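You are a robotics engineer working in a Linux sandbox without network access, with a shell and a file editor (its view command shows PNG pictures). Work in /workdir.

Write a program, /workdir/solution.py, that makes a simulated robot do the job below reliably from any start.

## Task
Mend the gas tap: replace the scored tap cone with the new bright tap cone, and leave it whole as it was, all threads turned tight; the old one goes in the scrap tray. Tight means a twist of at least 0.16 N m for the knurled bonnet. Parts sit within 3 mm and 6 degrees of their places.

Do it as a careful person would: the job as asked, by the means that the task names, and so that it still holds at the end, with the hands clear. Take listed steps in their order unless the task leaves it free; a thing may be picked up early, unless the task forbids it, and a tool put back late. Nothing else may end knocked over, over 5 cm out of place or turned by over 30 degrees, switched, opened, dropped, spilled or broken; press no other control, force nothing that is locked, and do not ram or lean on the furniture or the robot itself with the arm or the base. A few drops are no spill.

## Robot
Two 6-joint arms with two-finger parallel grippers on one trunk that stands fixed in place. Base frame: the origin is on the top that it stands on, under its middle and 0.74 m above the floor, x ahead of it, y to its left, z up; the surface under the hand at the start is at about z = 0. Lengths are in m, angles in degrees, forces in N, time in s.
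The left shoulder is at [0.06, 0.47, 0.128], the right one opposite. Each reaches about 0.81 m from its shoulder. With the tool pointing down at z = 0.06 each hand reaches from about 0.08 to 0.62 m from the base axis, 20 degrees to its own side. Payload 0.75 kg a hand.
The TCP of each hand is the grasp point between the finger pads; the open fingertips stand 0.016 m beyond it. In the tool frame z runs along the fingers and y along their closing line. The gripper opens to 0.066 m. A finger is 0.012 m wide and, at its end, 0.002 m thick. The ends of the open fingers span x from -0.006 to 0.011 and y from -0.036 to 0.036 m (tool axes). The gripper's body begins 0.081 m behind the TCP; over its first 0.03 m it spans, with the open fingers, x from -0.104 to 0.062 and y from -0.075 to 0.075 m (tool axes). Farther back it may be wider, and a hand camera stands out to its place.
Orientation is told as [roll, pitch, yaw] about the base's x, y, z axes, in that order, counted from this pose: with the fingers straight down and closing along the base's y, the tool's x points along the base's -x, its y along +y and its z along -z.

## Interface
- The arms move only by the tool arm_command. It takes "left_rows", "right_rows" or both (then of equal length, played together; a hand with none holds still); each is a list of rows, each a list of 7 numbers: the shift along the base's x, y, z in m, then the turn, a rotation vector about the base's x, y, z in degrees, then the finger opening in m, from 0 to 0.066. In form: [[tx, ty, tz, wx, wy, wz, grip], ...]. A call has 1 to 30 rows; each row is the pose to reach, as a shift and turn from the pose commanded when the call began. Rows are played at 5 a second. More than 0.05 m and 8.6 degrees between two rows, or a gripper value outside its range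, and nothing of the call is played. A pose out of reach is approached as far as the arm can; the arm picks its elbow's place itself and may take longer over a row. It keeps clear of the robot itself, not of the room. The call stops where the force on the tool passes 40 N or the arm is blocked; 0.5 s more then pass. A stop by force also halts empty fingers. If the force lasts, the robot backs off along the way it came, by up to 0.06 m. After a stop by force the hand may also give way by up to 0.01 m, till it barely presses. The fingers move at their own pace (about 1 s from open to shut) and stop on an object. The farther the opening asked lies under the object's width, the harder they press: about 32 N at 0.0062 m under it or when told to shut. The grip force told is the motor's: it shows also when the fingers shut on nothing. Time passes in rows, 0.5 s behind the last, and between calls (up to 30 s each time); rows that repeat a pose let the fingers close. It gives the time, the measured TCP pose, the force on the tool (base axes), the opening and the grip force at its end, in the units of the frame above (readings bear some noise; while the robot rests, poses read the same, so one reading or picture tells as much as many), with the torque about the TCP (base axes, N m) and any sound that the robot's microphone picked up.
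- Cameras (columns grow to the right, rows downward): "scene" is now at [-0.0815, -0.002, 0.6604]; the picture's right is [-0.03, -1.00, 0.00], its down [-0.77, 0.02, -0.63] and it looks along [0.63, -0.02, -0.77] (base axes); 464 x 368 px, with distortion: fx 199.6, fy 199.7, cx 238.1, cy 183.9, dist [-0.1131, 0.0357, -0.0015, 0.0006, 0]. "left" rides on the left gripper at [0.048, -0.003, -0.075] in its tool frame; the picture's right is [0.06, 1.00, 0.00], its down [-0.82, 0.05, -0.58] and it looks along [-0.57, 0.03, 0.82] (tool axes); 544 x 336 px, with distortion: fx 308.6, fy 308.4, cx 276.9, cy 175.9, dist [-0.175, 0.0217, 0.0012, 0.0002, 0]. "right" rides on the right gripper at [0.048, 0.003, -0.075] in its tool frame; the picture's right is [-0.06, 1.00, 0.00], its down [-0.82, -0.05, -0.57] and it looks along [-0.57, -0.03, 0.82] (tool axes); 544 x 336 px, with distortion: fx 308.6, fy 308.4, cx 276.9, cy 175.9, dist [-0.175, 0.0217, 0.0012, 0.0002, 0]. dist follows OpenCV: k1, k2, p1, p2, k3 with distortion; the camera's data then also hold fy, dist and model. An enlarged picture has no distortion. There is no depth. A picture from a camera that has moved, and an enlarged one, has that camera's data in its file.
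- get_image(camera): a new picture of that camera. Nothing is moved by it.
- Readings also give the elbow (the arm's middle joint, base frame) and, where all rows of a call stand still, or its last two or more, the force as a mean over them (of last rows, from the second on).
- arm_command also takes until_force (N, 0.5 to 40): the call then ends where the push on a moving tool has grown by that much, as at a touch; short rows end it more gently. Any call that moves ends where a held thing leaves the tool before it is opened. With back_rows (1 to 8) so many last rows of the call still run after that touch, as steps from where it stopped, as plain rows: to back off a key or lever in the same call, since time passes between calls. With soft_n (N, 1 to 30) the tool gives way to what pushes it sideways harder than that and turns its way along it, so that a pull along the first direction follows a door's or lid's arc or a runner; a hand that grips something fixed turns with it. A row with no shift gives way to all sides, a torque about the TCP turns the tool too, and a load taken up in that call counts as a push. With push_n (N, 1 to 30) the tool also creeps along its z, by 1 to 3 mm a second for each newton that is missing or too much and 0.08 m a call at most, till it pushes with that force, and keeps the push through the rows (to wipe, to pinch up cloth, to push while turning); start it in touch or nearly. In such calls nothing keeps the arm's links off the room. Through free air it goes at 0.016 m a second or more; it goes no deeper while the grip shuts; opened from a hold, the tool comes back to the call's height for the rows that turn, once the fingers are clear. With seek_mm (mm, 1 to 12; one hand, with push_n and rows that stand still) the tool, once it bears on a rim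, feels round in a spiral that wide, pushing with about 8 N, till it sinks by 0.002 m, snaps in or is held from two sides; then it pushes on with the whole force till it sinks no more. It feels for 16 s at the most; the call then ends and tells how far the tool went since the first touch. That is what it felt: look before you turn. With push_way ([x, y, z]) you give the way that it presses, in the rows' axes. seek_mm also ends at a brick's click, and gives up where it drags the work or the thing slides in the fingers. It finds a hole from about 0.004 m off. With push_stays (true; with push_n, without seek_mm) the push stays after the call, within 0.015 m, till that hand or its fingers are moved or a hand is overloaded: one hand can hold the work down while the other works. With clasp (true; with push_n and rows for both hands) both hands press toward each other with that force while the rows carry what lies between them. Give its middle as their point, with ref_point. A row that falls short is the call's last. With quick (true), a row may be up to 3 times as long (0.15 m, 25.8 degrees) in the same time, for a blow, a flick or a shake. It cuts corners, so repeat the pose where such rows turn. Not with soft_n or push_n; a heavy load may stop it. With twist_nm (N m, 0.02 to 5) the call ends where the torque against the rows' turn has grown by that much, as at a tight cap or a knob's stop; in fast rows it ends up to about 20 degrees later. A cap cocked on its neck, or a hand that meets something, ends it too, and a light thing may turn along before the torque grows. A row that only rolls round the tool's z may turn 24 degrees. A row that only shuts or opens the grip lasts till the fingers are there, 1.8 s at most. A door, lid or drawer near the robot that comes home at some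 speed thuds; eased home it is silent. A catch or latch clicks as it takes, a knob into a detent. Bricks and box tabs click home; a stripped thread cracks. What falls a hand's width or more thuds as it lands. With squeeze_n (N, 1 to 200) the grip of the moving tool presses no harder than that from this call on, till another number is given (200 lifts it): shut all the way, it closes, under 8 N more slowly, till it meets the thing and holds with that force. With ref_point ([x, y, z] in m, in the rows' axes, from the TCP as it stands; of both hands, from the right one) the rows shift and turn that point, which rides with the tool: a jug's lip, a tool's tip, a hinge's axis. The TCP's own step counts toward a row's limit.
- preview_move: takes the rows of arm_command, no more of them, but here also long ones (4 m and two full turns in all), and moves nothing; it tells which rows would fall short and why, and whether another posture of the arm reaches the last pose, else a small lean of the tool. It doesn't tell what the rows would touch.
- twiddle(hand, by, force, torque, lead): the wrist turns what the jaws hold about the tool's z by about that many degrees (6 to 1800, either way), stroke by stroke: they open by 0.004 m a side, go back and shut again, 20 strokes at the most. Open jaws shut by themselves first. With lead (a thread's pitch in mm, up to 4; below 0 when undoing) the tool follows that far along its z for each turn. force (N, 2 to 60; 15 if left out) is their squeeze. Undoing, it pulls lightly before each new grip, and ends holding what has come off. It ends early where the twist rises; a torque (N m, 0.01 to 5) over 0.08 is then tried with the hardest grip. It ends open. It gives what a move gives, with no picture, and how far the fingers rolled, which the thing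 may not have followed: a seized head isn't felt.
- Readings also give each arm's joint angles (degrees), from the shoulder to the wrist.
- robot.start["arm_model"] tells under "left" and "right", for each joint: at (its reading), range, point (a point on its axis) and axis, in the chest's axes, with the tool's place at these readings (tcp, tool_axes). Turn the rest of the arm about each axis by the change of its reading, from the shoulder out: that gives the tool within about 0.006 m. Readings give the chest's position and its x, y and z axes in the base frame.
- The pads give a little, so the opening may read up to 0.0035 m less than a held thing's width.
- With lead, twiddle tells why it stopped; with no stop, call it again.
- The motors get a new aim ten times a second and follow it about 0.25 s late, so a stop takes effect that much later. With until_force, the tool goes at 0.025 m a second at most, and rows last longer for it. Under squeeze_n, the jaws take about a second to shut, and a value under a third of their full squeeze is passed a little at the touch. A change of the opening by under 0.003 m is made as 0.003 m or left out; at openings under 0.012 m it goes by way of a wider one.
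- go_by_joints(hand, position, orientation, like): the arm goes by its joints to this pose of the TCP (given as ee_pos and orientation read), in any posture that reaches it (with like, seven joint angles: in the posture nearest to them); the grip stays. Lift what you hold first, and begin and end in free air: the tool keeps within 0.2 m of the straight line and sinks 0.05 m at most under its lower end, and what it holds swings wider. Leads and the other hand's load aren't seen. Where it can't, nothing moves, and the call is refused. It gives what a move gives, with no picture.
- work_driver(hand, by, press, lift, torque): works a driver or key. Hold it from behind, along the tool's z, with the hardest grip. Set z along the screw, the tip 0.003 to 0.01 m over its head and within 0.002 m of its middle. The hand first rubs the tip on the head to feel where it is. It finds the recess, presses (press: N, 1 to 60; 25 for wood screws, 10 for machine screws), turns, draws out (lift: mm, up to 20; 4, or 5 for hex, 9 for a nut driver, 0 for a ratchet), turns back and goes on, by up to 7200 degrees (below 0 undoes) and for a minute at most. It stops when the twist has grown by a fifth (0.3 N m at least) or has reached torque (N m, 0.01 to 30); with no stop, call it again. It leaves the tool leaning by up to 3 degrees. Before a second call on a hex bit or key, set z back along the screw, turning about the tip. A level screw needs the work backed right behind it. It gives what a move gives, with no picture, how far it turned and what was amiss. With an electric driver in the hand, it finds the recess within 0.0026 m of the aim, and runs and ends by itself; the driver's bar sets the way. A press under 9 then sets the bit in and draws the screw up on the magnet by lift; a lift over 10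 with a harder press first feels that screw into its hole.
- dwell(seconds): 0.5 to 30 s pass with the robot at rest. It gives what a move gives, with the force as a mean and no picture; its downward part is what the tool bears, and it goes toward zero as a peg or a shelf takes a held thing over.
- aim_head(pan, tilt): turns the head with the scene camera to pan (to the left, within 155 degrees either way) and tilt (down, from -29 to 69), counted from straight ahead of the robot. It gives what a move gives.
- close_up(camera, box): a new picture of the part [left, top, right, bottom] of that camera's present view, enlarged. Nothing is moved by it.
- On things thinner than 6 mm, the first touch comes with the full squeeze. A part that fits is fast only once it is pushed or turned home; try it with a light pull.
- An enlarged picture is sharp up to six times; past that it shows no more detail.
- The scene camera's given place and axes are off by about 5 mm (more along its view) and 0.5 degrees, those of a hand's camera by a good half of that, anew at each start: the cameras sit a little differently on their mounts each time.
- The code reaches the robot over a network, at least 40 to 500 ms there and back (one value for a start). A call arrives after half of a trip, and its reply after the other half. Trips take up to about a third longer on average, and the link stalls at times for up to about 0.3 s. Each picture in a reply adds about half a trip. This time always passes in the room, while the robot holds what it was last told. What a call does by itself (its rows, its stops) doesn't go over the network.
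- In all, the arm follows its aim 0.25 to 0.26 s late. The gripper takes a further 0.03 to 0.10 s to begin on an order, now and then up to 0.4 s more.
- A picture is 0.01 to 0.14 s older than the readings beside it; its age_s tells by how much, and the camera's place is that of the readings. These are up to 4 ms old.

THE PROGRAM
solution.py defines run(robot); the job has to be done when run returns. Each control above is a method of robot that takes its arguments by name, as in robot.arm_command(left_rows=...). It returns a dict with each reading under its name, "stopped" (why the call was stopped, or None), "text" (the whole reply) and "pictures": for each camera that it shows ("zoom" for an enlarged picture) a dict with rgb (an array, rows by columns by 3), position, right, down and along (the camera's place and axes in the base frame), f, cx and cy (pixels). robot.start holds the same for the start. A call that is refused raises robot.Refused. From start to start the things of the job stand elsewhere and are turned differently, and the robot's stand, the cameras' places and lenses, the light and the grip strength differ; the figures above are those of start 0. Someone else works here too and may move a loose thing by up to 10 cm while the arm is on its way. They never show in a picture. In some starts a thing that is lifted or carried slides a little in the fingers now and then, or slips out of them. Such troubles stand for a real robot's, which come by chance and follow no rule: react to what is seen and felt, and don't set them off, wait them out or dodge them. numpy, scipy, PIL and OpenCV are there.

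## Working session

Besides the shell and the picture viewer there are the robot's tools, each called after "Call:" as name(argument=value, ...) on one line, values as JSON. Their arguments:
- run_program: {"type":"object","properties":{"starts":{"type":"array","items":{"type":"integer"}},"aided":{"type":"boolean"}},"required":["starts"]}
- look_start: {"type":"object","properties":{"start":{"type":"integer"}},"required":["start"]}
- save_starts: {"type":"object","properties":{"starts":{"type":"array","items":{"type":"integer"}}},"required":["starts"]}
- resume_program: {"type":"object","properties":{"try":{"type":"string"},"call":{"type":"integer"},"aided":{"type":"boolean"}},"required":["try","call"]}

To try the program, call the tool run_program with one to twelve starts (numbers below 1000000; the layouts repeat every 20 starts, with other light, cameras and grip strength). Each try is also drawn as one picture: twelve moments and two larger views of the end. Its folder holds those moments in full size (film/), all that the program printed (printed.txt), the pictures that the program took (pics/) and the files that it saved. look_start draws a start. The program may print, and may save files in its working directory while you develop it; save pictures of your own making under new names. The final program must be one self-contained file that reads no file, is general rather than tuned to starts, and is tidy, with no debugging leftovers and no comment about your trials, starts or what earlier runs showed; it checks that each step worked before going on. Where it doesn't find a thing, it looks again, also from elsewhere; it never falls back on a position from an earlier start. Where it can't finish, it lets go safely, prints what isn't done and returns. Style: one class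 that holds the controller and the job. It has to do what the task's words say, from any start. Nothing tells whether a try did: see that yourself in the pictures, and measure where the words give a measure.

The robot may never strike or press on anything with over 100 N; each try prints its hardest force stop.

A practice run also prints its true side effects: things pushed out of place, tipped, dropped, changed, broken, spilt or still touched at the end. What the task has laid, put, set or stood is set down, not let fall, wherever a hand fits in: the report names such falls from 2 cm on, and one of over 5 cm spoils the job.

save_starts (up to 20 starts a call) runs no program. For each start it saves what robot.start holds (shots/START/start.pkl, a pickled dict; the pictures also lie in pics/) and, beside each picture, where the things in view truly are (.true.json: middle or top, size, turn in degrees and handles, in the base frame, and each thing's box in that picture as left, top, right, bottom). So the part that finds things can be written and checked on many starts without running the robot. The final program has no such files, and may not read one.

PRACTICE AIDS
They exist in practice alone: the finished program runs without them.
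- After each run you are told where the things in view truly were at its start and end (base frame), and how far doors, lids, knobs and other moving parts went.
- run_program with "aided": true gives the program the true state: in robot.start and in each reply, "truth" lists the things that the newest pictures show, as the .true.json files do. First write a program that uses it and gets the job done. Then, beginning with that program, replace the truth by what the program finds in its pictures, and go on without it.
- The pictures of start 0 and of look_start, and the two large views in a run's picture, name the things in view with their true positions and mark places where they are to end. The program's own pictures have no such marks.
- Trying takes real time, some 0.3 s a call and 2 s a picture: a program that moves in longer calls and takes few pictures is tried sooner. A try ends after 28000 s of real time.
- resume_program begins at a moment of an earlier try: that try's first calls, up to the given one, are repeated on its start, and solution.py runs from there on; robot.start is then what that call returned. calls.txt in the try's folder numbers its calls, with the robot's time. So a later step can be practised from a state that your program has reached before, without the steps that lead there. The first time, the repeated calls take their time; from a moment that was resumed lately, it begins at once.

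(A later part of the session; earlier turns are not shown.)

```bash
cd /workdir; sed -n 1,420p src/40_job.py
```

```text
    # ---------------------------------------------------------------- planning

    def stack_top(self):
        return max([NECK_TOP] + [part.place[2] + part.half if part.at == "perch" else part.seat + 2 * part.half
                                 for part in self.parts.values() if part.at in ("tap", "perch")])

    def walls(self):
        """The tall things, as boxes (centre, axes, half sides): the robot's trunk, its arms' feet and the leaflet."""
        boxes = [(np.zeros(3), np.eye(3), (0.055, 0.055, 0.8))]
        boxes += [(arm.shoulder * FLAT, np.eye(3), (0.08, 0.08, 0.2)) for arm in self.arms]
        if self.leaflet:
            boxes.append((*composed(self.leaflet, ((0.02, 0, 0), turn([0, LEAFLET_SLOPE, 0]))), (0.02, 0.23, 0.31)))
        return boxes

    def obstacles(self, part, on_tap):
        """All the boxes that the hand has to clear when it works at this part."""
        boxes = self.walls() + [(*self.tap, half) for half in (PLATE, *FITTINGS)]
        if not on_tap:
            boxes.append((*self.tap, (0.02, 0.02, self.stack_top())))
        if self.tray:
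            for outward in circle(4):
                half = np.where(np.abs(outward) > 0.5, 0.004, TRAY)
                boxes.append((*composed(self.tray, (outward * (TRAY - 0.007), np.eye(3))), half))
        for other in self.parts.values():
            if other.name != part.name and other.seen and other.at in ("table", "tray"):
                boxes.append((other.place, other.axes, (0.75 * other.radius, 0.75 * other.radius, other.half)))
        return boxes

    def room(self, pose, boxes, opening=OPEN):
        """How far the hand at this pose keeps from the boxes, and its body from the table."""
        body, fingers = (pose[0] + hull @ pose[1].T for hull in (body_hull(), finger_hull(opening)))
        return min([body[:, 2].min()] + [box_distance(np.concatenate([body, fingers]), *box).min() for box in boxes])

    def awkwardness(self, arm, station, boxes, opening=OPEN):
        """The cost of having the hand at a station; infinite where it does not fit."""
        place, yaw, lean = station
        pose = place, tool_axes(yaw, lean)
        bend, twist = self.elbow_bend(arm, *pose), abs(yaw - self.bearing(arm, place))
        room = self.room(pose, boxes, opening) if bend > STRAIGHTEST_ELBOW else 0
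        if room < MM:
            return math.inf
        return 0.6 * twist + 2.5 * abs(lean) + 4 * max(0, 0.6 - bend) + 200 * max(0, 0.02 - room)

    def can_work_at(self, arm, station, held=None):
        """Whether the arm reaches a station, and the place over it from which it comes down."""
        place, yaw, lean = station
        return self.can_be_at(arm, station, (np.r_[place[:2], self.travel_height(lean, held)], yaw, lean))

    def grip_on(self, part, yaw, lean, goal_lean):
        """The station that takes a part so that the fingertips clear the ground now and at its goal."""
        tool = tool_axes(yaw, lean)
        pinch = PINCH * (0, 0, 1) if part.name == "bonnet" else PINCH
        axes = tool.T @ part.axes
        origin = pinch - part.pinch * axes[:, 2] * (stands(part.axes) or part.half > 0.02 and not crosswise(axes))
        for upright in (tool_axes(0, lean), tool_axes(0, goal_lean)):
            ground = origin @ upright[2] - rest_height(part, upright @ axes)
            origin = origin - upright[2] * max(0, ground + 1.5 * MM - (FINGERTIPS @ upright[2]).min())
        return part.place - tool @ origin, yaw, lean

    def setting(self, part, in_tool, foot, yaw, slant):
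        """The station at which a part that is held so rests on this point at this slant."""
        origin, axes = in_tool
        lean = 0.0 if crosswise(axes) else wrapped(signed_slant(TOOL_DOWN @ axes, 0) - slant)
        return foot + rest_height(part, stance(0, slant)) * UP - tool_axes(yaw, lean) @ origin, yaw, lean

    def best_goal(self, arm, part, in_tool, feet, slant):
        """The cheapest way to set a part that is held so on one of these points, or None."""
        boxes, goals = self.obstacles(part, feet[0][2] > 0.03), []
        opening = min(width_in(part, in_tool[1]) + 0.02, OPEN)
        for rank, foot in enumerate(feet):
            for twist in TWISTS:
                station = self.setting(part, in_tool, foot, self.bearing(arm, foot) + twist, slant)
                cost = 0.4 * rank + self.awkwardness(arm, station, boxes, opening)
                cost += 2 * abs(math.sin(slant) * (tool_axes(twist, station[2]) @ in_tool[1])[0, 2])  # best lying across the arm
                goals.append(SimpleNamespace(cost=cost, foot=foot, yaw=station[1], slant=slant, station=station))
        for goal in sorted(goals, key=lambda goal: goal.cost)[:40]:
            there = SimpleNamespace(**vars(part))
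            there.in_tool, there.at = in_tool, "table"
            there.place, there.axes = composed((goal.station[0], tool_axes(*goal.station[1:])), in_tool)
            if goal.cost < math.inf and self.can_work_at(arm, goal.station, there):
                if goal.foot[2] > 0 or not lies(there.axes) or self.can_tip_up(arm, there):
                    return goal
        return None

    def can_tip_up(self, arm, part):
        return any(hold.cost < 7 and self.can_take(part, hold) for hold in self.holds_for(arm, part, 0.0))

    def can_take(self, part, hold):
        """Whether the arm reaches a hold and, for a loose part, the lookout before it."""
        lookout = self.lookout(part.place, *hold.station[1:])
        return self.can_work_at(hold.arm, hold.station) and (part.at in ("tap", "perch") or (
            self.awkwardness(hold.arm, lookout, self.walls()) < math.inf and self.can_be_at(hold.arm, lookout)))

    def holds_for(self, arm, part, slant):
        """The ways in which this arm could take a part that is to end at this slant."""
        bearing, boxes = self.bearing(arm, part.place), self.obstacles(part, part.at in ("tap", "perch"))
        yaws, leans = bearing + TWISTS, TIPPING_LEANS if abs(slant - slant_of(part.axes)) > 1 else LEANS
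        if lies(part.axes):
            quarters = np.arange(0, 4, 1 if leans is LEANS else 2) * math.pi / 2
            yaws = bearing + wrapped(yaw_of(part.axes[:, 2]) + quarters - bearing)
            leans = TIPPING_LEANS[1::3] if leans is LEANS else leans
        for yaw, lean in itertools.product(yaws, [0.0] if part.name == "bonnet" and part.at == "tap" else leans):
            axes = tool_axes(yaw, lean).T @ part.axes
            extra = 2 * sum(side == arm.side and abs(wrapped(yaw - other)) < 0.5 for side, other in part.failed)
            extra += (arm is not self.main) + 3 * crosswise(axes)
            for goal_slant in {slant, -slant}:
                goal_lean = self.setting(part, (UP, axes), UP, yaw, goal_slant)[2]
                if abs(goal_lean) > TIPPING_LEANS[-1]:
                    continue
                station = self.grip_on(part, yaw, lean, goal_lean)
                in_tool = within((station[0], tool_axes(yaw, lean)), (part.place, part.axes))
                there = self.setting(part, in_tool, TABLE, 0.0, goal_slant)[0], tool_axes(0, goal_lean)
                if self.room(there, []) > 4 * MM:
                    openings = np.minimum(width_in(part, axes) + np.array([0.028, 0.01]), OPEN)
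                    costs = [self.awkwardness(arm, station, boxes, opening) for opening in openings] + np.array([0, 2])
                    yield SimpleNamespace(cost=costs.min() + extra, opening=openings[costs.argmin()], arm=arm,
                                          station=station, in_tool=in_tool, slant=goal_slant, goal_lean=goal_lean)

    def best_hold(self, part, to, slant):
        """The cheapest hold by which a part can be brought there at this slant, or None."""
        holds = [hold for arm in self.arms for hold in self.holds_for(arm, part, slant) if hold.cost < math.inf]
        best, least, rated = None, math.inf, set()
        for hold in sorted(holds, key=lambda hold: hold.cost):
            kind = hold.arm.side, round(hold.goal_lean, 2), hold.slant
            if hold.cost > least or kind in rated or not self.can_take(part, hold):
                continue
            rated.add(kind)
            goal = self.best_goal(hold.arm, part, hold.in_tool, self.places_on(to, hold.arm, part), hold.slant)
            if goal and hold.cost + goal.cost < least:
                best, least, hold.to = hold, hold.cost + goal.cost, to
        return best

    def plan(self, part, to):
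        """The next hold on the way: straight there, or to a free spot on which the part is better placed."""
        slant = part.rests[np.abs(part.rests - slant_of(part.axes)).argmin()]
        if stands(part.axes) or to == "tray":
            steps = [(to, slant), ("table", slant)]
        else:
            steps = [("table", 0.0 if lies(part.axes) else part.rests[1]), ("table", slant)]
        for step in steps:
            hold = self.best_hold(part, *step)
            if hold:
                return hold
        raise RuntimeError(f"no hand can get at the {part.name}")

    def places_on(self, to, arm, part):
        """Points on which to set a part's foot, the best first."""
        if to == "tap":
            return [self.tap_axis(arm) + (part.seat + THREAD_LENGTH * (part.name == "bonnet")) * UP]
        if to == "tray":
            return [composed(self.tray, ((shift, 0, TRAY_FLOOR), np.eye(3)))[0] for shift in (0, 0.025, -0.025)]
        spots = self.free
        cost = apart(spots, self.tap[0]) + 10 * np.maximum(0, 0.15 - apart(spots, self.tap[0]))
        cost += 5 * np.maximum(0, np.abs(apart(spots, self.main.shoulder) - 0.38) - 0.11)
        cost += 5 * np.maximum(0, 0.19 - apart(spots, 0)) + 5 * np.maximum(0, apart(spots, arm.shoulder) - 0.6)
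        if self.leaflet:
            cost += 5 * np.maximum(0, 0.15 + (spots - self.leaflet[0]) @ self.leaflet[1][:, 0])
        for other in self.parts.values():
            if other is not part and other.seen and other.at == "table":
                cost += 10 * np.maximum(0, 0.1 - apart(spots, other.place))
        chosen = []
        for spot in spots[np.argsort(cost)]:
            if len(chosen) < 6 and all(apart(spot, other) > 0.05 for other in chosen):
                chosen.append(spot)
        return chosen

    # ---------------------------------------------------------------- handling

    def approach(self, part, hold):
        """Bring the open fingers around a part, looking at it again and again on the way."""
        arm, (_, yaw, lean) = hold.arm, hold.station

        def station():
            swing = wrapped(yaw_of(part.axes[:, 2]) - yaw, math.pi / 2) if lies(part.axes) else 0.0
            return self.grip_on(part, yaw + swing, lean, hold.goal_lean)

        if part.at in ("table", "tray"):
            place, axes = part.place, part.axes
            self.open_clear(arm)
            self.travel(arm, *self.lookout(place, yaw, lean))
            found = self.sight(arm, part, place, 0.3) or self.scan(arm, part, place, 0.5)
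            alike = axes[:, 2] @ part.axes[:, 2]
            if crosswise(tool_axes(yaw, lean).T @ axes):  # seen from the side, its ends are not told apart
                alike = abs(alike)
            if not found or apart(part.place, place) > 0.015 or alike < 0.97:
                return False
            if part.name == "new cone" and hold.to == "tap":
                self.read_passage(arm, part)
        place, *angles = station()
        self.open_clear(arm, hold.opening)
        if self.travel(arm, place + (0.035 if lean < 0.7 else 0.018) * UP, *angles):
            return self.give_up(part, hold)
        for last in (False, True):
            if not self.measure(arm, part) and part.at != "tap":
                part.seen = False
                return self.give_up(part, hold)
            place, arm.yaw, _ = station()
            if not last and self.slide(arm, place) and self.tcp(arm)[2] > place[2] + 3 * MM:
                return self.give_up(part, hold)
            if not last or np.linalg.norm((self.tcp(arm) - place) * (1, 1, 0.6)) > 1.5 * MM:
                self.settle(arm, place)
        return True

    def give_up(self, part, hold):
        """Leave a part that could not be taken this way."""
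        part.failed.append((hold.arm.side, hold.station[1]))
        self.set_grip(hold.arm, hold.opening)
        self.withdraw(hold.arm)
        return False

    def withdraw(self, arm):
        self.slide(arm, self.tcp(arm) + (0.035 if arm.lean < 0.7 else 0.018) * UP, step=0.01)

    def shut_on(self, arm, part):
        axes = self.true_pose(arm)[1].T @ part.axes
        arm.width = width_in(part, axes)
        self.set_grip(arm, 0, squeeze_n=18 if part.name == "spring" else 200)
        if crosswise(axes) and 0.6 * arm.width < self.gap(arm) < arm.width:  # a fingertip may reach into a bore
            arm.width = self.gap(arm) + 1.2 * MM
        return self.holds(arm)

    def take(self, part, hold):
        """Grip a part and lift it clear of what it stands on or in."""
        arm, was = hold.arm, part.at
        if not self.approach(part, hold):
            return False
        if part.name == "bonnet" and was == "tap":
            self.unscrew(arm, part)
        if not self.shut_on(arm, part):
            part.seen = was == "tap"
            return self.give_up(part, hold)
        start = self.tcp(arm)
        origin, axes = within(self.true_pose(arm), (part.place, part.axes))
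        squared = unit(axes[:, 2] * ((0, 1, 0) if crosswise(axes) else (1, 0, 1)))
        part.in_tool = origin * (1, 0, 1), turn(np.cross(axes[:, 2], squared)) @ axes
        arm.held, part.at, part.seen = part, "hand", False
        rise = self.stack_top() + 0.008 + part.half - part.place[2] if was in ("tap", "perch") else 0.012
        stopped = self.slide(arm, start + rise * UP, most=32 if part.name == "knob" else 13)
        if not self.holds(arm):
            return self.lose(arm)
        if stopped and self.tcp(arm)[2] < start[2] + 5 * MM:
            self.let_go(arm, was)
            return self.give_up(part, hold)
        return self.check_hold(arm) or self.lose(arm)

    def lose(self, arm):
        """Note that the held part has left the fingers."""
        part = arm.held
        part.place, part.axes = self.held_pose(arm)
        part.at = "perch" if apart(part.place, self.tap[0]) < 0.03 else "table"
        arm.held = None
        self.set_grip(arm, OPEN)
        self.call("dwell", seconds=3)
        self.take_stock()
        return False

    def let_go(self, arm, at):
        part = arm.held
        part.place, part.axes = self.held_pose(arm)
        part.at, part.seen, arm.held = at, True, None
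        self.relax(arm)
        self.set_grip(arm, arm.width + 0.02)

    def carry(self, arm, goal, to):
        """Bring the held part over its goal."""
        part = arm.held
        foot = np.r_[goal.foot[:2], self.stack_top() + 0.016 if to == "tap" else goal.foot[2] + 0.06]
        stopped = self.travel(arm, *self.setting(part, part.in_tool, foot, goal.yaw, goal.slant))
        return self.check_hold(arm) and not stopped

    def is_clear(self, arm, foot, to):
        """Whether the hand's camera shows bare mat, or the tray's floor, around this point."""
        view = self.look(arm)
        cover(view, part_hull(arm.held, self.held_pose(arm), 3 * MM))
        disc = grid(0.033, 0.033, 0, step=0.003)
        points = foot + disc[apart(disc, 0) < 0.034]
        points = points[shows(view, project(view, points))]
        return len(points) < 20 or share_of(view, "red" if to == "tray" else "mat", points) > 0.9

    def lower(self, arm, goal, again):
        """Lower the held part till it rests; whether it has come down all the way."""
        part, on_tap = arm.held, goal.foot[2] > TRAY_FLOOR

        def station(rise):
            return self.setting(part, part.in_tool, goal.foot + rise * UP, goal.yaw, goal.slant)

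        def short():
            return self.tcp(arm)[2] - station(0)[0][2]

        _, arm.yaw, arm.lean = station(0)
        if on_tap:
            self.settle(arm, station(short())[0])
        self.slide(arm, station(3 * MM)[0])
        if self.holds(arm):
            self.press(arm, 2)
        if again and on_tap and short() > 4 * MM and self.holds(arm):
            self.press(arm, 8, seek_mm=5)
        # What meets clear ground early a second time has slid down in the fingers.
        return self.holds(arm) and short() < (2 * part.half if again and not on_tap else 4 * MM)

    def put(self, arm, to, slant):
        """Set the held part down; where that does not work out, on a free spot."""
        part = arm.held
        for attempt, to in enumerate([to] * 3 + ["table"] * 4):
            goal = self.best_goal(arm, part, part.in_tool, self.places_on(to, arm, part), slant)
            if goal and self.carry(arm, goal, to):
                if to != "tap" and not self.is_clear(arm, goal.foot, to):
                    self.free = self.free[apart(self.free, goal.foot) > 0.05]
                    if to == "tray":
                        self.find_tray()
                    continue
                over = self.tcp(arm)
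                if self.lower(arm, goal, again=attempt > 0):
                    self.let_go(arm, to)
                    self.withdraw(arm)
                    if stands(part.axes):
                        part.place, part.axes = goal.foot + part.half * UP, turn(np.cross(part.axes[:, 2], UP)) @ part.axes
                    if not self.measure(arm, part):
                        part.at, part.seen = "perch" if to == "tap" else "table", False
                    return
                if self.holds(arm):
                    self.slide(arm, over)
            if not self.holds(arm):
                self.lose(arm)
                return
        raise RuntimeError(f"the {part.name} could not be set down")

    def bring(self, name, to):
        """Bring a part to the table, the tray or the tap, whatever befalls it on the way."""
        part = self.parts[name]
        part.failed = []
        for _ in range(16):
            for other in self.parts.values():
                if not other.seen:
                    self.find(other)
            if part.at == to and (to == "tray" or stands(part.axes)):
                return
            if to == "tray":
                self.find_tray()
            hold = self.plan(part, to)
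            if not hold.arm.calibrated:
                self.calibrate(hold.arm)
            if self.take(part, hold):
                self.put(hold.arm, hold.to, hold.slant)
        raise RuntimeError(f"the {name} could not be brought to the {to}")

    # ---------------------------------------------------------------- work on the tap

    def reach_for(self, part):
        """Bring the main hand's open fingers straight down around a part on the tap."""
        arm = self.main
        for twist in (0, 0.5, -0.5):
            station = self.grip_on(part, self.bearing(arm, part.place) + twist, 0.0, 0.0)
            if self.approach(part, SimpleNamespace(arm=arm, station=station, goal_lean=0.0, opening=min(part.width + 0.028, OPEN))):
                return arm
        raise RuntimeError(f"the hand did not get to the {part.name}")

    def open_and_roll(self, arm, part, angle):
        """Let go of a part on the tap, roll the wrist to this angle and centre the fingers on the part."""
        self.relax(arm)
        self.set_grip(arm, part.width + 0.015)
        self.roll(arm, angle)
        self.settle(arm, self.grip_on(part, arm.yaw, 0.0, 0.0)[0])

    def regrip(self, arm, part, angle):
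        for _ in range(3):
            self.open_and_roll(arm, part, angle)
            if self.shut_on(arm, part):
                return
        raise RuntimeError(f"the {part.name} could not be gripped")

    def leave(self, arm, part):
        self.open_and_roll(arm, part, 0.0)
        self.withdraw(arm)

    def unscrew(self, arm, part):
        """Turn the bonnet off its thread; the open fingers end around it as they began."""
        angle, turned = self.wrist(arm), 0.0
        part.place = self.tap_axis(arm) + (part.seat + THREAD_LENGTH / 2 + part.half) * UP
        for _ in range(8):
            self.regrip(arm, part, -STROKE)
            self.roll(arm, STROKE)
            turned += (self.wrist(arm) + STROKE) * self.holds(arm)
            if turned > THREAD_TURN + math.pi / 2:
                break
        part.place = part.place + THREAD_LENGTH / 2 * UP
        self.open_and_roll(arm, part, angle)

    def tighten(self, arm, part):
        """With a fresh grip, turn the bonnet on in small steps; whether it holds against the full twist."""
        self.regrip(arm, part, 0.0)
        rest = self.reading[arm.side + "_moment"][2]
        for _ in range(14):
            self.roll(arm, self.wrist(arm) - 2 * DEGREE)
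            if self.reading[arm.side + "_moment"][2] - max(rest, 0) > TIGHT:
                return self.holds(arm)
        return False

    def screw_on(self, part):
        """Run the bonnet down its thread and tighten it; whether it is home and tight."""
        arm, turned, tight = self.reach_for(part), 0.0, False
        part.place = self.tap_axis(arm) + (part.seat + THREAD_LENGTH / 2 + part.half) * UP
        for _ in range(8):
            self.regrip(arm, part, STROKE)
            push = dict(push_n=4) if turned < 2 * math.pi or turned > THREAD_TURN + math.pi else {}
            stopped = self.roll(arm, -STROKE, step=12 * DEGREE, twist_nm=0.2, **push)
            turned += STROKE - self.wrist(arm)
            tight = bool(stopped) and self.tighten(arm, part)
            if tight:
                break
        self.leave(arm, part)
        part.place = part.place - THREAD_LENGTH / 2 * UP
        return tight and turned > 0.7 * THREAD_TURN and self.measure(arm, part)

    def press_home(self, part):
        """Push the knob down its spindle; whether it has snapped on."""
        arm = self.reach_for(part)
        for force in (20, 25, 30, 30):
            if "snap" not in self.heard:
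```

```bash
cd /workdir; sed -n 420,490p src/40_job.py; cat src/90_run.py.txt; cat src/20_arm.py
```

```text
            if "snap" not in self.heard:
                self.regrip(arm, part, self.wrist(arm))
                self.press(arm, force, rows=8)
        self.leave(arm, part)
        return "snap" in self.heard and self.measure(arm, part)

    def line_up(self, part):
        """Turn the cone in its seat so that its cross hole runs along the pipes."""
        angle = wrapped(yaw_of(self.tap[1][:, 1]) - yaw_of(part.axes[:, 0]), math.pi)
        arm = self.reach_for(part)
        self.regrip(arm, part, self.wrist(arm))
        self.roll(arm, self.wrist(arm) + angle)
        self.leave(arm, part)
        part.axes = turn(UP * angle) @ part.axes
        return self.measure(arm, part)

    def fit(self, name, finish=None):
        """Put a part on the tap and finish it there; one that does not go home is taken off and put on anew."""
        for _ in range(3):
            self.heard = ""
            self.bring(name, "tap")
            if finish is None or finish(self.parts[name]):
                return
            self.bring(name, "table")
        raise RuntimeError(f"the {name} would not go home")

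    # ---------------------------------------------------------------- the job

    def get_ready(self):
        for arm in self.arms:
            self.take_aim(arm)
        self.survey()
        self.calibrate(self.main)
        self.find(self.parts["new cone"])

    def retire(self):
        """Set down what is held, and take the hands out of the way."""
        for arm in self.arms:
            if arm.held:
                self.slide(arm, self.tcp(arm) * FLAT, most=9)
                self.let_go(arm, "table")
            self.open_clear(arm)
            self.park(arm)

    def mend(self):
        steps = [("find the tap, the tray and the new cone", self.get_ready),
                 ("pull off the knob", self.bring, "knob", "table"),
                 ("unscrew the bonnet", self.bring, "bonnet", "table"),
                 ("take out the spindle", self.bring, "spindle", "table"),
                 ("take out the spring", self.bring, "spring", "table"),
                 ("put the scored cone in the scrap tray", self.bring, "old cone", "tray"),
                 ("put in the new cone", self.fit, "new cone", self.line_up),
                 ("put back the spring", self.fit, "spring"),
                 ("put back the spindle", self.fit, "spindle"),
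                 ("screw the bonnet tight", self.fit, "bonnet", self.screw_on),
                 ("press the knob home", self.fit, "knob", self.press_home)]
        try:
            while steps:
                _, action, *arguments = steps[0]
                action(*arguments)
                steps.pop(0)
            print("The tap is mended.")
        except (RuntimeError, self.robot.Refused) as trouble:
            print(f"Stopped: {trouble}. Not done: {'; '.join(step[0] for step in steps)}.")
        try:
            self.retire()
        except self.robot.Refused as trouble:
            print(f"The hands are not clear: {trouble}")


def run(robot):
    TapRepair(robot).mend()


class TapRepair:
    """The controller of both arms and the job."""

    def __init__(self, robot):
        self.robot = robot
        self.reading = robot.start
        self.heard = ""
        self.arms = [self.make_arm(side) for side in ("left", "right")]
        self.parts = {name: make_part(name, **shape) for name, shape in PARTS.items()}
        self.head = make_view(robot.start["pictures"]["scene"])
        self.main = self.tap = self.tray = self.leaflet = self.free = None
        self.first_views = {}

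    # ---------------------------------------------------------------- kinematics

    def make_arm(self, side):
        model = self.robot.start["arm_model"][side]
        chest = np.array(self.reading["chest position"])
        chest_axes = np.array(self.reading["chest axes"]).T

        def rows(key):
            return np.array([model[key][k] for k in JOINTS], float)

        arm = SimpleNamespace(
            side=side, zero=np.radians(rows("at")), limits=np.radians(rows("range")),
            points=chest + rows("point") @ chest_axes.T, axes=unit(rows("axis") @ chest_axes.T),
            tcp=chest + chest_axes @ model["tcp"],
            tool=Rotation.from_matrix(chest_axes @ np.array(model["tool_axes"]).T).as_matrix(),
            errors=np.zeros(len(ARM_SPREAD)), certainty=np.diag(ARM_SPREAD ** -2.0), calibrated=False,
            aim=None, way=np.zeros(6), lag=JOINT_LAG.copy(), lag_spread=JOINT_LAG_SPREAD[:, :, None] ** 2 * np.eye(2),
            lens=make_view(self.robot.start["pictures"][side]), grip=OPEN, width=0.0, held=None, parked=False, axis_seen=[])
        pose = self.read_pose(arm)
        arm.shoulder, arm.sense = arm.points[1], -np.sign(arm.axes[5] @ arm.tool[:, 2])
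        arm.mount = within(pose, arm.lens.pose)
        arm.limits[2, 0] = arm.zero[2] - self.elbow_bend(arm, arm.tcp, arm.tool) + 2 * DEGREE
        arm.yaw, arm.lean = yaw_of(-pose[1][:, 0]), 0.0
        return arm

    def forward(self, arm, joints):
        """Place, axes and Jacobian of the tool at these joint angles."""
        rotation, shift, axes, points = np.eye(3), np.zeros(3), [], []
        for axis, point, angle in zip(arm.axes, arm.points, joints - arm.zero):
            axes.append(rotation @ axis)
            points.append(rotation @ point + shift)
            step = turn(axis * angle)
            shift = shift + rotation @ (point - step @ point)
            rotation = rotation @ step
        place = rotation @ arm.tcp + shift
        return place, rotation @ arm.tool, np.vstack([np.cross(axes, place - points).T, np.transpose(axes)])

    def inverse(self, arm, place, axes, joints):
        """Joint angles for a tool pose, near the given ones, and by how much they miss it."""
        for _ in range(40):
            now, now_axes, jacobian = self.forward(arm, joints)
            miss = np.r_[place - now, turn_vector(axes @ now_axes.T)]
            if np.abs(miss).max() < 1e-6:
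                break
            step = np.linalg.solve(jacobian.T @ jacobian + 1e-6 * np.eye(6), jacobian.T @ miss)
            joints = np.clip(joints + step * min(1.0, 0.3 / np.abs(step).max()), *arm.limits.T)
        return joints, np.linalg.norm(miss)

    def elbow_bend(self, arm, place, axes):
        """How far the elbow is from straight at this pose of the tool; 0 where it is out of reach."""
        upper, fore, hand = np.linalg.norm(np.diff([*arm.points[[1, 2, 4]], arm.tcp], axis=0), axis=1)
        span = np.linalg.norm(place - np.r_[arm.errors[12:], 0.0] - hand * axes[:, 2] - arm.shoulder)
        return math.acos(np.clip((span ** 2 - upper ** 2 - fore ** 2) / (2 * upper * fore), -1, 1))

    def within_reach(self, arm, place, axes):
        """This place, drawn toward the shoulder as far as the elbow needs."""
        for _ in range(200):
            if self.elbow_bend(arm, place, axes) > STRAIGHTEST_ELBOW:
                break
            place = place + MM * unit((arm.shoulder - place) * FLAT)
        return place

    def bearing(self, arm, place):
        """The yaw at which the wrist is not rolled."""
        return yaw_of(place - arm.shoulder)

    def read_pose(self, arm):
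        axes = Rotation.from_euler("xyz", self.reading[arm.side + "_orientation"], degrees=True).as_matrix()
        return np.array(self.reading[arm.side + "_ee_pos"]), axes @ TOOL_DOWN

    def joints(self, arm):
        """The joint readings, sharpened by the reading of the pose."""
        told = np.radians(np.array(self.reading[arm.side + "_joint angles"])[JOINTS])
        return self.inverse(arm, *self.read_pose(arm), told)[0]

    def true_pose(self, arm, joints=None, errors=None):
        errors = arm.errors if errors is None else errors
        place, axes, _ = self.forward(arm, (self.joints(arm) if joints is None else joints) + errors[:6])
        return place + np.r_[errors[12:], 0.0], axes

    def tcp(self, arm):
        return self.true_pose(arm)[0]

    def joints_for(self, arm, place, axes, near):
        joints, miss = self.inverse(arm, place - np.r_[arm.errors[12:], 0.0], axes, near + arm.errors[:6])
        return joints - arm.errors[:6], miss

    def can_be_at(self, arm, *stations):
        """Whether the arm takes up these (place, yaw, lean) stations with some way left in each joint."""
        if any(self.elbow_bend(arm, place, tool_axes(*angles)) < STRAIGHTEST_ELBOW for place, *angles in stations):
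            return False
        place, yaw, _ = stations[0]
        joints = arm.zero.copy()
        joints[0] += arm.axes[0, 2] * (self.bearing(arm, place) - self.bearing(arm, arm.tcp))
        joints[5] = arm.sense * (yaw - self.bearing(arm, place))
        for place, *angles in stations:
            joints, miss = self.joints_for(arm, place, tool_axes(*angles), joints)
            if miss > MM or joints[4] < 20 * DEGREE or np.abs(joints[:, None] - arm.limits).min() < 4 * DEGREE:
                return False
        return True

    def home(self, arm):
        return arm.shoulder * (1, 0.76, 0) + (0.16, 0, 0.26)

    # ---------------------------------------------------------------- moving

    def call(self, control, **arguments):
        reply = getattr(self.robot, control)(**arguments)
        self.heard += str(reply.get("heard") or "")
        if "left_ee_pos" in reply:
            self.reading = reply
        return reply

    def force(self, arm):
        return np.array(self.reading[arm.side + "_wrist_force"])

    def gap(self, arm):
        return self.reading[arm.side + "_finger_gap"]

    def take_aim(self, arm):
        """Command the pose that is read, so that the commanded pose is known."""
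        arm.aim, arm.way = self.joints(arm), np.zeros(6)
        with contextlib.suppress(self.robot.Refused):  # the later moves steer out what is left
            self.call("go_by_joints", hand=arm.side, position=self.reading[arm.side + "_ee_pos"],
                      orientation=self.reading[arm.side + "_orientation"], like=self.reading[arm.side + "_joint angles"])

    def play_aims(self, arm, aims, **options):
        """Play these joint aims as rows, splitting steps that are too long for one."""
        steps = []
        for before, aim in zip([arm.aim] + aims, aims):
            shift, swing = within(self.forward(arm, before), self.forward(arm, aim))
            longest = 21 if np.array_equal(before[:5], aim[:5]) else 8
            count = 1 + int(max(np.linalg.norm(shift) / 0.045, np.linalg.norm(turn_vector(swing)) / DEGREE / longest))
            steps += [before + (aim - before) * (k + 1) / count for k in range(count)]
        for first in range(0, len(steps), 30):
            place, axes, _ = self.forward(arm, arm.aim)
            rows = []
            for arm.aim in steps[first:first + 30]:
                row, row_axes, _ = self.forward(arm, arm.aim)
                rows.append(np.r_[row - place, turn_vector(row_axes @ axes.T) / DEGREE, arm.grip].tolist())
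            reply = self.call("arm_command", **{arm.side + "_rows": rows}, **options)
            stopped = reply["stopped"] or next((remark for remark in reply if OUT_OF_REACH in remark), None)
            if stopped or "push_n" in options:
                self.take_aim(arm)
            if stopped:
                return stopped
        return None

    def follow(self, arm, path):
        """Go through these joint angles, aiming ahead of each joint by what friction holds it back."""
        joints, aim, moved, aims = self.joints(arm), arm.aim, np.zeros(6, bool), []
        loaded = abs(self.force(arm)[2]) > 9
        for goal in path:
            way = np.sign(goal - joints)
            moves = np.abs(goal - joints) > np.where(way == -arm.way, JOINT_GRAIN_BACK, JOINT_GRAIN)
            arm.way, moved = np.where(moves, way, arm.way), moved | moves
            joints = np.where(moves, goal, joints)
            aim = np.where(moves, goal + arm.lag[:, 0] + way * arm.lag[:, 1], aim)
            aims.append(aim)
        stopped = self.play_aims(arm, aims)
        if not (stopped or loaded or abs(self.force(arm)[2]) > 9):
            self.learn_lag(arm, moved)
        return stopped

    def learn_lag(self, arm, moved):
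        """Filter each moved joint's sag and play from how far it stayed behind its aim."""
        lags = arm.aim - self.joints(arm)
        for joint in np.flatnonzero(moved):
            slope = np.array([1.0, arm.way[joint]])
            spread = arm.lag_spread[joint] + np.diag(np.radians([0.13, 0.01 * (joint == 1)]) ** 2)
            gain = spread @ slope / (slope @ spread @ slope + np.radians(0.15) ** 2)
            arm.lag[joint] += gain * np.clip(lags[joint] - slope @ arm.lag[joint], -0.012, 0.012)
            arm.lag_spread[joint] = spread - np.outer(gain, slope @ spread)
        arm.lag = np.clip(arm.lag, JOINT_LAG - 3 * JOINT_LAG_SPREAD, JOINT_LAG + 3 * JOINT_LAG_SPREAD)

    def poses_along(self, arm, stations):
        """Tool poses on straight lines through these (place, yaw, lean) stations."""
        now, poses = np.r_[self.tcp(arm), arm.yaw, arm.lean], []
        for station in stations:
            goal = np.r_[station]
            count = 1 + int(max(np.linalg.norm((goal - now)[:3]) / 0.02, np.linalg.norm((goal - now)[3:]) / 0.1))
            for step in np.linspace(now, goal, count + 1)[1:]:
                axes = tool_axes(*step[3:])
                poses.append((self.within_reach(arm, step[:3], axes), axes))
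            now = goal
        return poses

    def move(self, arm, *stations):
        """Go through these stations; tells why not, where that fails."""
        path = [self.joints(arm)]
        for pose in self.poses_along(arm, stations):
            joints, miss = self.joints_for(arm, *pose, path[-1])
            if miss > 5 * MM or np.abs(joints - path[-1]).max() > 0.6:
                return OUT_OF_REACH
            path.append(joints)
        stopped = self.follow(arm, path[1:])
        arm.yaw, arm.lean, arm.parked = *stations[-1][1:], False
        if stopped:
            place, axes = self.true_pose(arm)
            arm.yaw = self.bearing(arm, place) + wrapped(yaw_of(axes[:, 1]) - math.pi / 2 - self.bearing(arm, place))
            arm.lean = -signed_slant(-axes, arm.yaw)
        return stopped

    def slide(self, arm, place, step=5 * MM, most=13):
        """Go straight up or down to a place in short steps, steering out what friction leaves."""
        way = np.sign(place[2] - self.tcp(arm)[2])
        for _ in range(60):
            height = self.tcp(arm)[2]
            left = way * (place[2] - height)
            if left < 1.2 * MM:
                return None
            stride = min(step, max(left / 2, min(left, 2.5 * MM)))
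            stopped = self.move(arm, (np.r_[place[:2], height + way * stride], arm.yaw, arm.lean))
            if stopped or way * self.force(arm)[2] < -most:
                return stopped or "blocked"
        return "blocked"

    def settle(self, arm, place):
        """Correct the tool's place till it is right, and leave it at rest there."""
        for _ in range(6):
            miss = place - self.tcp(arm)
            if apart(miss, 0) < MM and abs(miss[2]) < 2 * MM:
                break
            self.move(arm, (place, arm.yaw, arm.lean))
        self.relax(arm)

    def relax(self, arm):
        """Aim into the middle of the friction's play, so that the tool stays where it is."""
        arm.way = np.zeros(6)
        return self.play_aims(arm, [self.joints(arm) + arm.lag[:, 0]])

    def press(self, arm, force, rows=5, **options):
        return self.play_aims(arm, [arm.aim] * rows, push_n=force, push_way=[0, 0, -1], **options)

    def wrist(self, arm):
        """The aim of the last joint; seen from above, counterclockwise is positive."""
        return arm.sense * arm.aim[5]

    def roll(self, arm, angle, step=20 * DEGREE, **options):
        """Turn the last joint alone to this angle, by less than half a turn in a call."""
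        for left in range(1 + int(abs(angle - self.wrist(arm)) / (165 * DEGREE)), 0, -1):
            before, change = self.joints(arm)[5], np.eye(6)[5] * arm.sense * (angle - self.wrist(arm)) / left
            count = 1 + int(abs(change[5]) / step)
            stopped = self.play_aims(arm, [arm.aim + change * (k + 1) / count for k in range(count)], **options)
            arm.yaw += arm.sense * (self.joints(arm)[5] - before)
            if stopped:
                return stopped
        return None

    def set_grip(self, arm, opening, **options):
        arm.grip = min(opening, OPEN)
        return self.play_aims(arm, [arm.aim] * 2, **options)

    def travel_height(self, lean, held=None):
        """The height of the TCP at which the hand, and the part that it may hold, clear the tap."""
        hull = np.concatenate([FINGERTIPS, body_hull()] + ([part_hull(held, held.in_tool, 0)] if held else []))
        return self.stack_top() + 0.014 + max(0.022, -(hull @ tool_axes(0, lean)[2]).min())

    def open_clear(self, arm, opening=OPEN):
        """Have the fingers take this opening with the next move, but first bring them up clear of everything."""
        now, height = self.tcp(arm), self.travel_height(arm.lean)
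        if now[2] < height - 0.01 and opening != arm.grip:
            self.move(arm, (np.r_[now[:2], height], arm.yaw, arm.lean))
        arm.grip = opening

    def travel(self, arm, place, yaw, lean):
        """Go up, over and down to a station, with the other arm out of the way."""
        for other in self.arms:
            if other is not arm:
                self.park(other)
        return self.move_over(arm, place, yaw, lean)

    def move_over(self, arm, place, yaw, lean):
        """Take the straight way; where that is barred, the way by a place in front of the shoulder."""
        now = self.tcp(arm)
        height = max(self.travel_height(angle, arm.held) for angle in (arm.lean, lean, 0))
        start, end = (np.r_[point[:2], max(point[2], height)] for point in (now, place))
        hub = arm.shoulder * FLAT + 0.33 * unit(((now + place) / 2 - arm.shoulder) * FLAT + (0.1, 0, 0)) + height * UP
        for detour in ([], [(hub, arm.yaw, 0.0), (hub, yaw, 0.0)]):
            route = [(start, arm.yaw, arm.lean), *detour, (end, yaw, lean)]
            if detour or min(self.room(pose, self.walls()) for pose in self.poses_along(arm, route)) > 0.004:
                stopped = self.move(arm, *route, (place, yaw, lean))
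                if stopped != OUT_OF_REACH:
                    return stopped
        return OUT_OF_REACH

    def park(self, arm):
        for _ in range(2):
            if not arm.parked:
                arm.parked = not self.move_over(arm, self.home(arm), self.bearing(arm, self.home(arm)), 0.0)
```

```bash
cd /workdir; cat src/30_sight.py
```

```text
    # ---------------------------------------------------------------- hand cameras

    def camera_in_tool(self, arm, errors):
        origin, axes = arm.mount
        return origin + errors[6:9], turn(errors[9:12]) @ axes

    def camera_pose(self, arm, joints, errors):
        return composed(self.true_pose(arm, joints, errors), self.camera_in_tool(arm, errors))

    def look(self, arm, around=None, radius=0.04):
        """A picture from the arm's camera with its true pose: the whole, or enlarged around a point."""
        joints = self.joints(arm)
        if around is None:
            view = make_view(self.call("get_image", camera=arm.side)["pictures"][arm.side])
        else:
            pose = self.camera_pose(arm, joints, arm.errors)
            box = box_around(arm.lens, around + radius * circle(8) @ pose[1].T, pose)
            view = make_view(self.call("close_up", camera=arm.side, box=box)["pictures"]["zoom"])
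        view.joints = self.inverse(arm, *composed(view.pose, within(arm.mount, (np.zeros(3), np.eye(3)))), joints)[0]
        view.in_tool = self.camera_in_tool(arm, arm.errors)
        view.pose = self.camera_pose(arm, view.joints, arm.errors)
        cover_fingers(view, self.gap(arm))
        return view

    def viewpoint(self, target, yaw, lean, distance, aside):
        """A station from which the hand's camera sees the target."""
        place = target + tool_axes(yaw, lean) @ (aside, 0, -distance)
        return np.r_[place[:2], max(place[2], self.travel_height(lean))], yaw, lean

    def lookout(self, place, yaw, lean):
        return self.viewpoint(place * FLAT + 0.03 * UP, yaw, np.clip(lean, 0, 0.5), 0.1, 0.05)

    def calibrate_fingers(self, arm, view, least):
        """Learn from the open fingers where the camera sits on the hand."""
        view.clear[:] = 1
        edges, shifts = finger_edges(), grid(9 * MM, 7 * MM, 12 * MM, step=MM)
        errors = arm.errors.copy()
        errors[6:9] -= shifts[np.argmax(edge_scores(view, edges, view.in_tool, shifts, 3))]
        for reaches in ((4, 3), (2, 2)):
            fit = align(view, lambda eye: edges, lambda state: self.camera_in_tool(arm, state),
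                        errors, arm.certainty, reaches)
            errors = fit.state
        if fit.support > least:
            arm.errors, arm.certainty = fit.state, fit.information
        return fit.support > least

    def calibrate_joints(self, arm, view, search):
        """Learn the arm's errors from a view of the tap's plate."""
        count, place = len(arm.errors), self.true_pose(arm, view.joints)[0]
        start = np.r_[arm.errors, np.zeros(6)]
        information = np.diag(np.r_[np.zeros(count), VIEW_SPREAD ** -2.0])
        information[:count, :count] = arm.certainty

        def pose_at(state):
            origin, axes = self.camera_pose(arm, view.joints, state[:count])
            swing = turn(state[-3:])
            return within(self.tap, (place + swing @ (origin - place) + state[-6:-3], swing @ axes))

        if search:
            yaws = turn_vector(self.tap[1])[2] + np.radians(np.arange(-9, 10, 3))
            _, seen, yaw = match(view, plate_marks(), self.tap[0] + grid(0.05, 0.05, 0, step=0.0025), yaws)
            corners = frame_of(PLATE, 8)
            expected = project(view, corners, pose_at(start))
            misses = (project(view, seen + corners @ turn(UP * yaw).T) - expected).ravel()
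            slopes = np.column_stack([(project(view, corners, pose_at(start + step)) - expected).ravel()
                                      for step in 1e-5 * np.eye(len(start))]) / 1e-5
            start = start + np.linalg.solve(information + slopes.T @ slopes / 25, slopes.T @ misses / 25)
        fit = align(view, lambda eye: plate_edges(eye, self.stack_top()), pose_at, start, information,
                    (8, 8, 6, 4, 3, 2, 2) if search else (6, 4, 3, 2, 2))
        if fit.support < 0.8 or fit.count < 40:
            return False
        arm.errors = fit.state[:count]
        arm.certainty = np.linalg.inv(np.linalg.inv(fit.information)[:count, :count])
        return True

    def calibrate(self, arm):
        """Learn where the hand truly is: first from a view of its fingers, then from views of the tap's plate."""
        bearing, inward = self.bearing(arm, self.tap[0]), math.copysign(DEGREE, arm.shoulder[1])
        self.open_clear(arm)
        for twist, least in zip((0, 45, -30, 90, -60, 20), np.linspace(0.92, 0.78, 6)):
            self.travel(arm, arm.shoulder * (1, 0.6, 0) + (0.14, 0, 0.22), bearing + twist * inward, 0.0)
            if self.calibrate_fingers(arm, self.look(arm), least):
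                break
        else:
            raise RuntimeError(f"the {arm.side} camera does not show its fingers")
        views = 0
        for twist, distance, aside in ((0, 0.18, 0.09), (45, 0.17, 0.08), (-30, 0.17, 0.08), (15, 0.1, 0.08),
                                       (0, 0.15, 0.05), (25, 0.2, 0.1), (-15, 0.19, 0.11), (35, 0.14, 0.1)):
            stations = (self.viewpoint(self.tap[0] + 0.03 * UP, bearing + twist * inward, lean, distance, aside)
                        for lean in (LEANS if arm is self.main else LEANS[2:]))
            station = next((station for station in stations if self.can_be_at(arm, station)), None)
            if station and views < 5:
                self.travel(arm, *station)
                views += self.calibrate_joints(arm, self.look(arm), search=views == 0)
        if views < 3:
            raise RuntimeError(f"the {arm.side} hand could not be set against the tap")
        arm.calibrated = True

    def tap_axis(self, arm):
        """Where this arm finds the tap's axis on the table."""
        return np.median([self.tap[0]] + arm.axis_seen, axis=0) * FLAT

    # ---------------------------------------------------------------- scene camera

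    def scene_view(self, centre, reach):
        """An enlarged picture of the table around a point, with both arms out of the way."""
        for arm in self.arms:
            self.park(arm)
        box = box_around(self.head, centre + frame_of((reach, reach), 8), self.head.pose)
        return make_view(self.call("close_up", camera="scene", box=box)["pictures"]["zoom"])

    def aim_head(self, pan):
        self.call("aim_head", pan=pan, tilt=56)
        self.head = make_view(self.call("get_image", camera="scene")["pictures"]["scene"])

    def survey(self):
        """Find the tap, the leaflet and the tray, and see where the mat is free."""
        for pan in (0, 25, -25):
            self.aim_head(pan)
            view = self.scene_view(TABLE, 0.4)
            if self.find_tap(view):
                break
        else:
            raise RuntimeError("the tap was not found")
        score, place, yaw = match(view, leaflet_marks(), self.tap[0] + (0.22, 0, 0) + grid(0.16, 0.24, 0, step=0.008),
                                  np.radians(np.arange(-36, 37, 3)))
        self.leaflet = (place, turn(UP * yaw)) if score > 0.3 else None
        self.find_tray()
        spots = TABLE + grid(0.25, 0.4, 0, step=0.01)
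        disc = grid(0.05, 0.05, 0, step=0.005)
        self.free = spots[share_of(view, "mat", spots[:, None] + disc[apart(disc, 0) < 0.051]) > 0.99]
        self.main = min(self.arms, key=lambda arm: apart(arm.shoulder, self.tap[0]) - 0.05 * arm.shoulder[1])

    def find_tap(self, view):
        knob = self.parts["knob"]
        marks = plate_marks() + [("red", 0.01 * circle(6) + (knob.seat + 2 * knob.half) * UP)]
        _, place, yaw = match(view, marks, TABLE + grid(0.2, 0.3, 0, step=0.008), np.radians(np.arange(-90, 90, 15)))
        view = self.scene_view(place + 0.04 * UP, 0.13)
        score, place, yaw = match(view, marks, place + grid(0.016, 0.016, 0, step=0.002), yaw + np.radians(np.arange(-15, 16, 3)))

        def frame(state):
            return np.r_[state[:2], 0.0], turn(UP * state[2])

        fit = align(view, lambda eye: plate_edges(eye, self.stack_top()), lambda state: within(frame(state), view.pose),
                    np.r_[place[:2], yaw], np.diag([1e4, 1e4, 1e2]), (6, 4, 3, 2, 2))
        if score < 0.25 or fit.support < 0.35:
            return False
        self.tap = frame(fit.state)
        for part in self.parts.values():
            if part.at == "tap":
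                part.place = self.tap[0] + (part.seat + part.half) * UP
        return True

    def find_tray(self):
        """Find the scrap tray: in a view of the whole table, then in views of its two ends."""
        for centre, reach in ((TABLE, 0.4), (TABLE - (0, 0.3, 0), 0.3), (TABLE + (0, 0.3, 0), 0.3)):
            view, marks = self.scene_view(centre, reach), tray_marks()
            _, place, yaw = match(view, marks, centre + grid(0.75 * reach, 1.2 * reach, 0, step=0.012),
                                  np.radians(np.arange(0, 180, 15)))
            score, place, yaw = match(view, marks, place + grid(0.012, 0.012, 0, step=0.003),
                                      yaw + np.radians(np.arange(-12, 13, 3)))
            if score > 0.4:
                self.tray = place, turn(UP * yaw)
                return
        raise RuntimeError("the scrap tray was not found")

    # ---------------------------------------------------------------- finding parts

    def ground_at(self, place):
        """The height and the tint of what a part would rest on here."""
        for frame, half, ground in ((self.tray, TRAY, (TRAY_FLOOR, "red")), (self.tap, PLATE, (PLATE[2], "slate"))):
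            if frame and (np.abs((place - frame[0]) @ frame[1]) < half)[:2].all():
                return ground
        return 0.0, "mat"

    def spot(self, view, part, centre, reach, before=None):
        """Points around a centre where this part may rest; known things, and what was there before, are ruled out."""
        for other in self.parts.values():
            if other is not part and other.seen:
                cover(view, part_hull(other, (other.place, other.axes), 2 * MM))
        for half in (*(0.9 * FITTINGS), (0.02, 0.02, NECK_TOP)):
            corners = frame_of(half, 8) @ self.tap[1].T + self.tap[0]
            cover(view, np.concatenate([corners + 0.015 * UP, corners + half[2] * UP]))
        if before is not None and before is not view:
            view.tints[part.tint] = tinted(view, part.tint) * changed(view, before)
        return [foot for foot in spot_part(view, part, centre, reach, self.ground_at)
                if not self.leaflet or (foot - self.leaflet[0]) @ self.leaflet[1][:, 0] < 0]

    def guesses(self, part):
        """Places to look at for a part, with scores: what the scene camera suggests, then all the table."""
        fits = []
        for tile, centre in enumerate(TILES):
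            view = self.scene_view(centre, 0.18)
            feet = self.spot(view, part, centre, 0.15, self.first_views.setdefault(tile, view))
            fits += [identify(view, part, foot, self.ground_at) for foot in feet]
        yield from [(fit.place, fit.score) for fit in sorted(fits, key=lambda fit: -fit.score)[:4] if fit.score > 0.1]
        last = self.tap[0] if part.place is None else part.place
        for place in [last] + sorted(TABLE + grid(0.16, 0.32, 0, step=0.16), key=lambda place: apart(place, last)):
            yield place, 0.0

    def find(self, part):
        """Find a part that is not where it was thought to be; the second round takes a poorer likeness."""
        perched = part.at == "perch" and len(part.failed) < 2
        for least in (0.5, 0.3):
            tried = []
            for place, score in self.guesses(part):
                if perched and score < 0.35:
                    if self.find_on_tap(part):
                        return
                    perched, part.at = False, "table"
                if all(apart(place, other) > 0.02 for other in tried):
                    tried.append(place)
                    arm = self.go_and_look(place)
                    if arm and (self.sight(arm, part, place, max(0.3, least - score / 3)) or self.scan(arm, part, place, least)):
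                        return
        raise RuntimeError(f"the {part.name} was not found")

    def take_stock(self):
        """See whether a fall has disturbed the parts that stand on the table."""
        for part in self.parts.values():
            if part.seen and part.at == "table":
                arm = self.go_and_look(part.place)
                if arm:
                    self.sight(arm, part, part.place, 0.4)

    def go_and_look(self, place):
        """Bring the handiest camera to a lookout over this place, and return its arm."""
        choices = []
        for arm in self.arms:
            for lean in LEANS[::2]:
                for twist in TWISTS[::2]:
                    station = self.lookout(place, self.bearing(arm, place) + twist, lean)
                    eye = composed((station[0], tool_axes(*station[1:])), arm.mount)[0] - self.tap[0]
                    hidden = behind_box(eye, np.array([place - self.tap[0]]), (-0.05, -0.05, 0), (0.05, 0.05, self.stack_top()))
                    cost = self.awkwardness(arm, station, self.walls()) + 3 * hidden[0] + 3 * (not arm.calibrated)
                    choices.append((cost, arm, station))
        for cost, arm, station in sorted(choices, key=lambda choice: choice[0]):
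            if cost < math.inf and self.can_be_at(arm, station):
                if not arm.calibrated:
                    self.calibrate(arm)
                self.open_clear(arm)
                self.travel(arm, *station)
                return arm
        return None

    def sight(self, arm, part, place, least):
        """Whether the hand's camera shows a loose part at this place, and no other lost one; notes how it rests."""
        view = self.look(arm, place * FLAT + part.half * UP, 0.05)
        fit = identify(view, part, place * FLAT, self.ground_at)
        part.seen = fit.score > least and all(
            identify(view, other, place * FLAT, self.ground_at).score < fit.score
            for other in self.parts.values() if other is not part and not other.seen)
        if part.seen:
            part.place, part.axes = fit.place, fit.axes
            part.at = "tray" if self.ground_at(fit.place)[1] == "red" else "table"
        return part.seen

    def scan(self, arm, part, centre, least):
        """Whether the hand's camera shows a loose part anywhere around a point."""
        return any(self.sight(arm, part, foot, least) for foot in self.spot(self.look(arm), part, centre, 0.12))

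    def find_on_tap(self, part):
        """See whether a part that slipped over the tap has stayed on it."""
        arm = self.main
        axis = self.tap_axis(arm)
        self.open_clear(arm)
        self.travel(arm, axis + self.travel_height(0) * UP, self.bearing(arm, axis), 0.0)
        seat = axis + (part.seat + part.half) * UP
        view = self.look(arm, seat + 0.01 * UP, 0.05)
        fits = [fit_part(view, part, (seat + rise * UP, part.axes), (3 * MM, 3 * MM, 3 * MM, 0.1, 0.1, 0))
                for rise in np.arange(0, 0.04, 0.005)]
        best = max(fits, key=lambda fit: likeness(view, part, fit) - 3 * np.linalg.norm(fit.place - seat))
        part.seen = likeness(view, part, best) * evidence(view, part, (best.place, best.axes)) > 0.42
        if part.seen:
            part.place, part.axes = best.place, best.axes
        return part.seen

    def measure(self, arm, part):
        """Check in a close view that a part is at its place, and sharpen that."""
        fit = locate(self.look(arm, part.place), part)
        if fit and (part.at != "tap" or part.name != "spring"):
            part.place, part.axes = fit.place, fit.axes
            if part.at == "tap" and fit.support > 0.55:
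                arm.axis_seen.append(fit.place)
        return fit is not None

    def read_passage(self, arm, part):
        """See which way a standing cone's cross hole runs, and make that its x."""
        first = arm.yaw
        for twist in np.radians([0, 70, -70, 40, -40]):
            station = self.lookout(part.place, first + twist, 0.45)
            if self.awkwardness(arm, station, self.walls()) < math.inf and self.can_be_at(arm, station):
                self.travel(arm, *station)
                view = self.look(arm, part.place, 0.03)
                fit = locate(view, part)
                yaw = fit and passage_of(view, part, fit.place)
                if yaw is not None:
                    part.axes = turn(UP * yaw)
                    return
        print("The new cone's cross hole was not seen; it may not run along the pipes.")

    def held_pose(self, arm):
        return composed(self.true_pose(arm), arm.held.in_tool)

    def holds(self, arm):
        return arm.grip == 0 and abs(self.gap(arm) + 1.2 * MM - arm.width) < 2.5 * MM

    def check_hold(self, arm):
        """Whether the part is still held; sees how it lies in the fingers by now."""
        part = arm.held
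        if not self.holds(arm):
            return False
        fit = fit_held(self.look(arm, self.held_pose(arm)[0]), part, tool_axes(0, arm.lean)[2])
        if fit.support > 0.4:
            part.in_tool = fit.place, fit.axes
        return True
```

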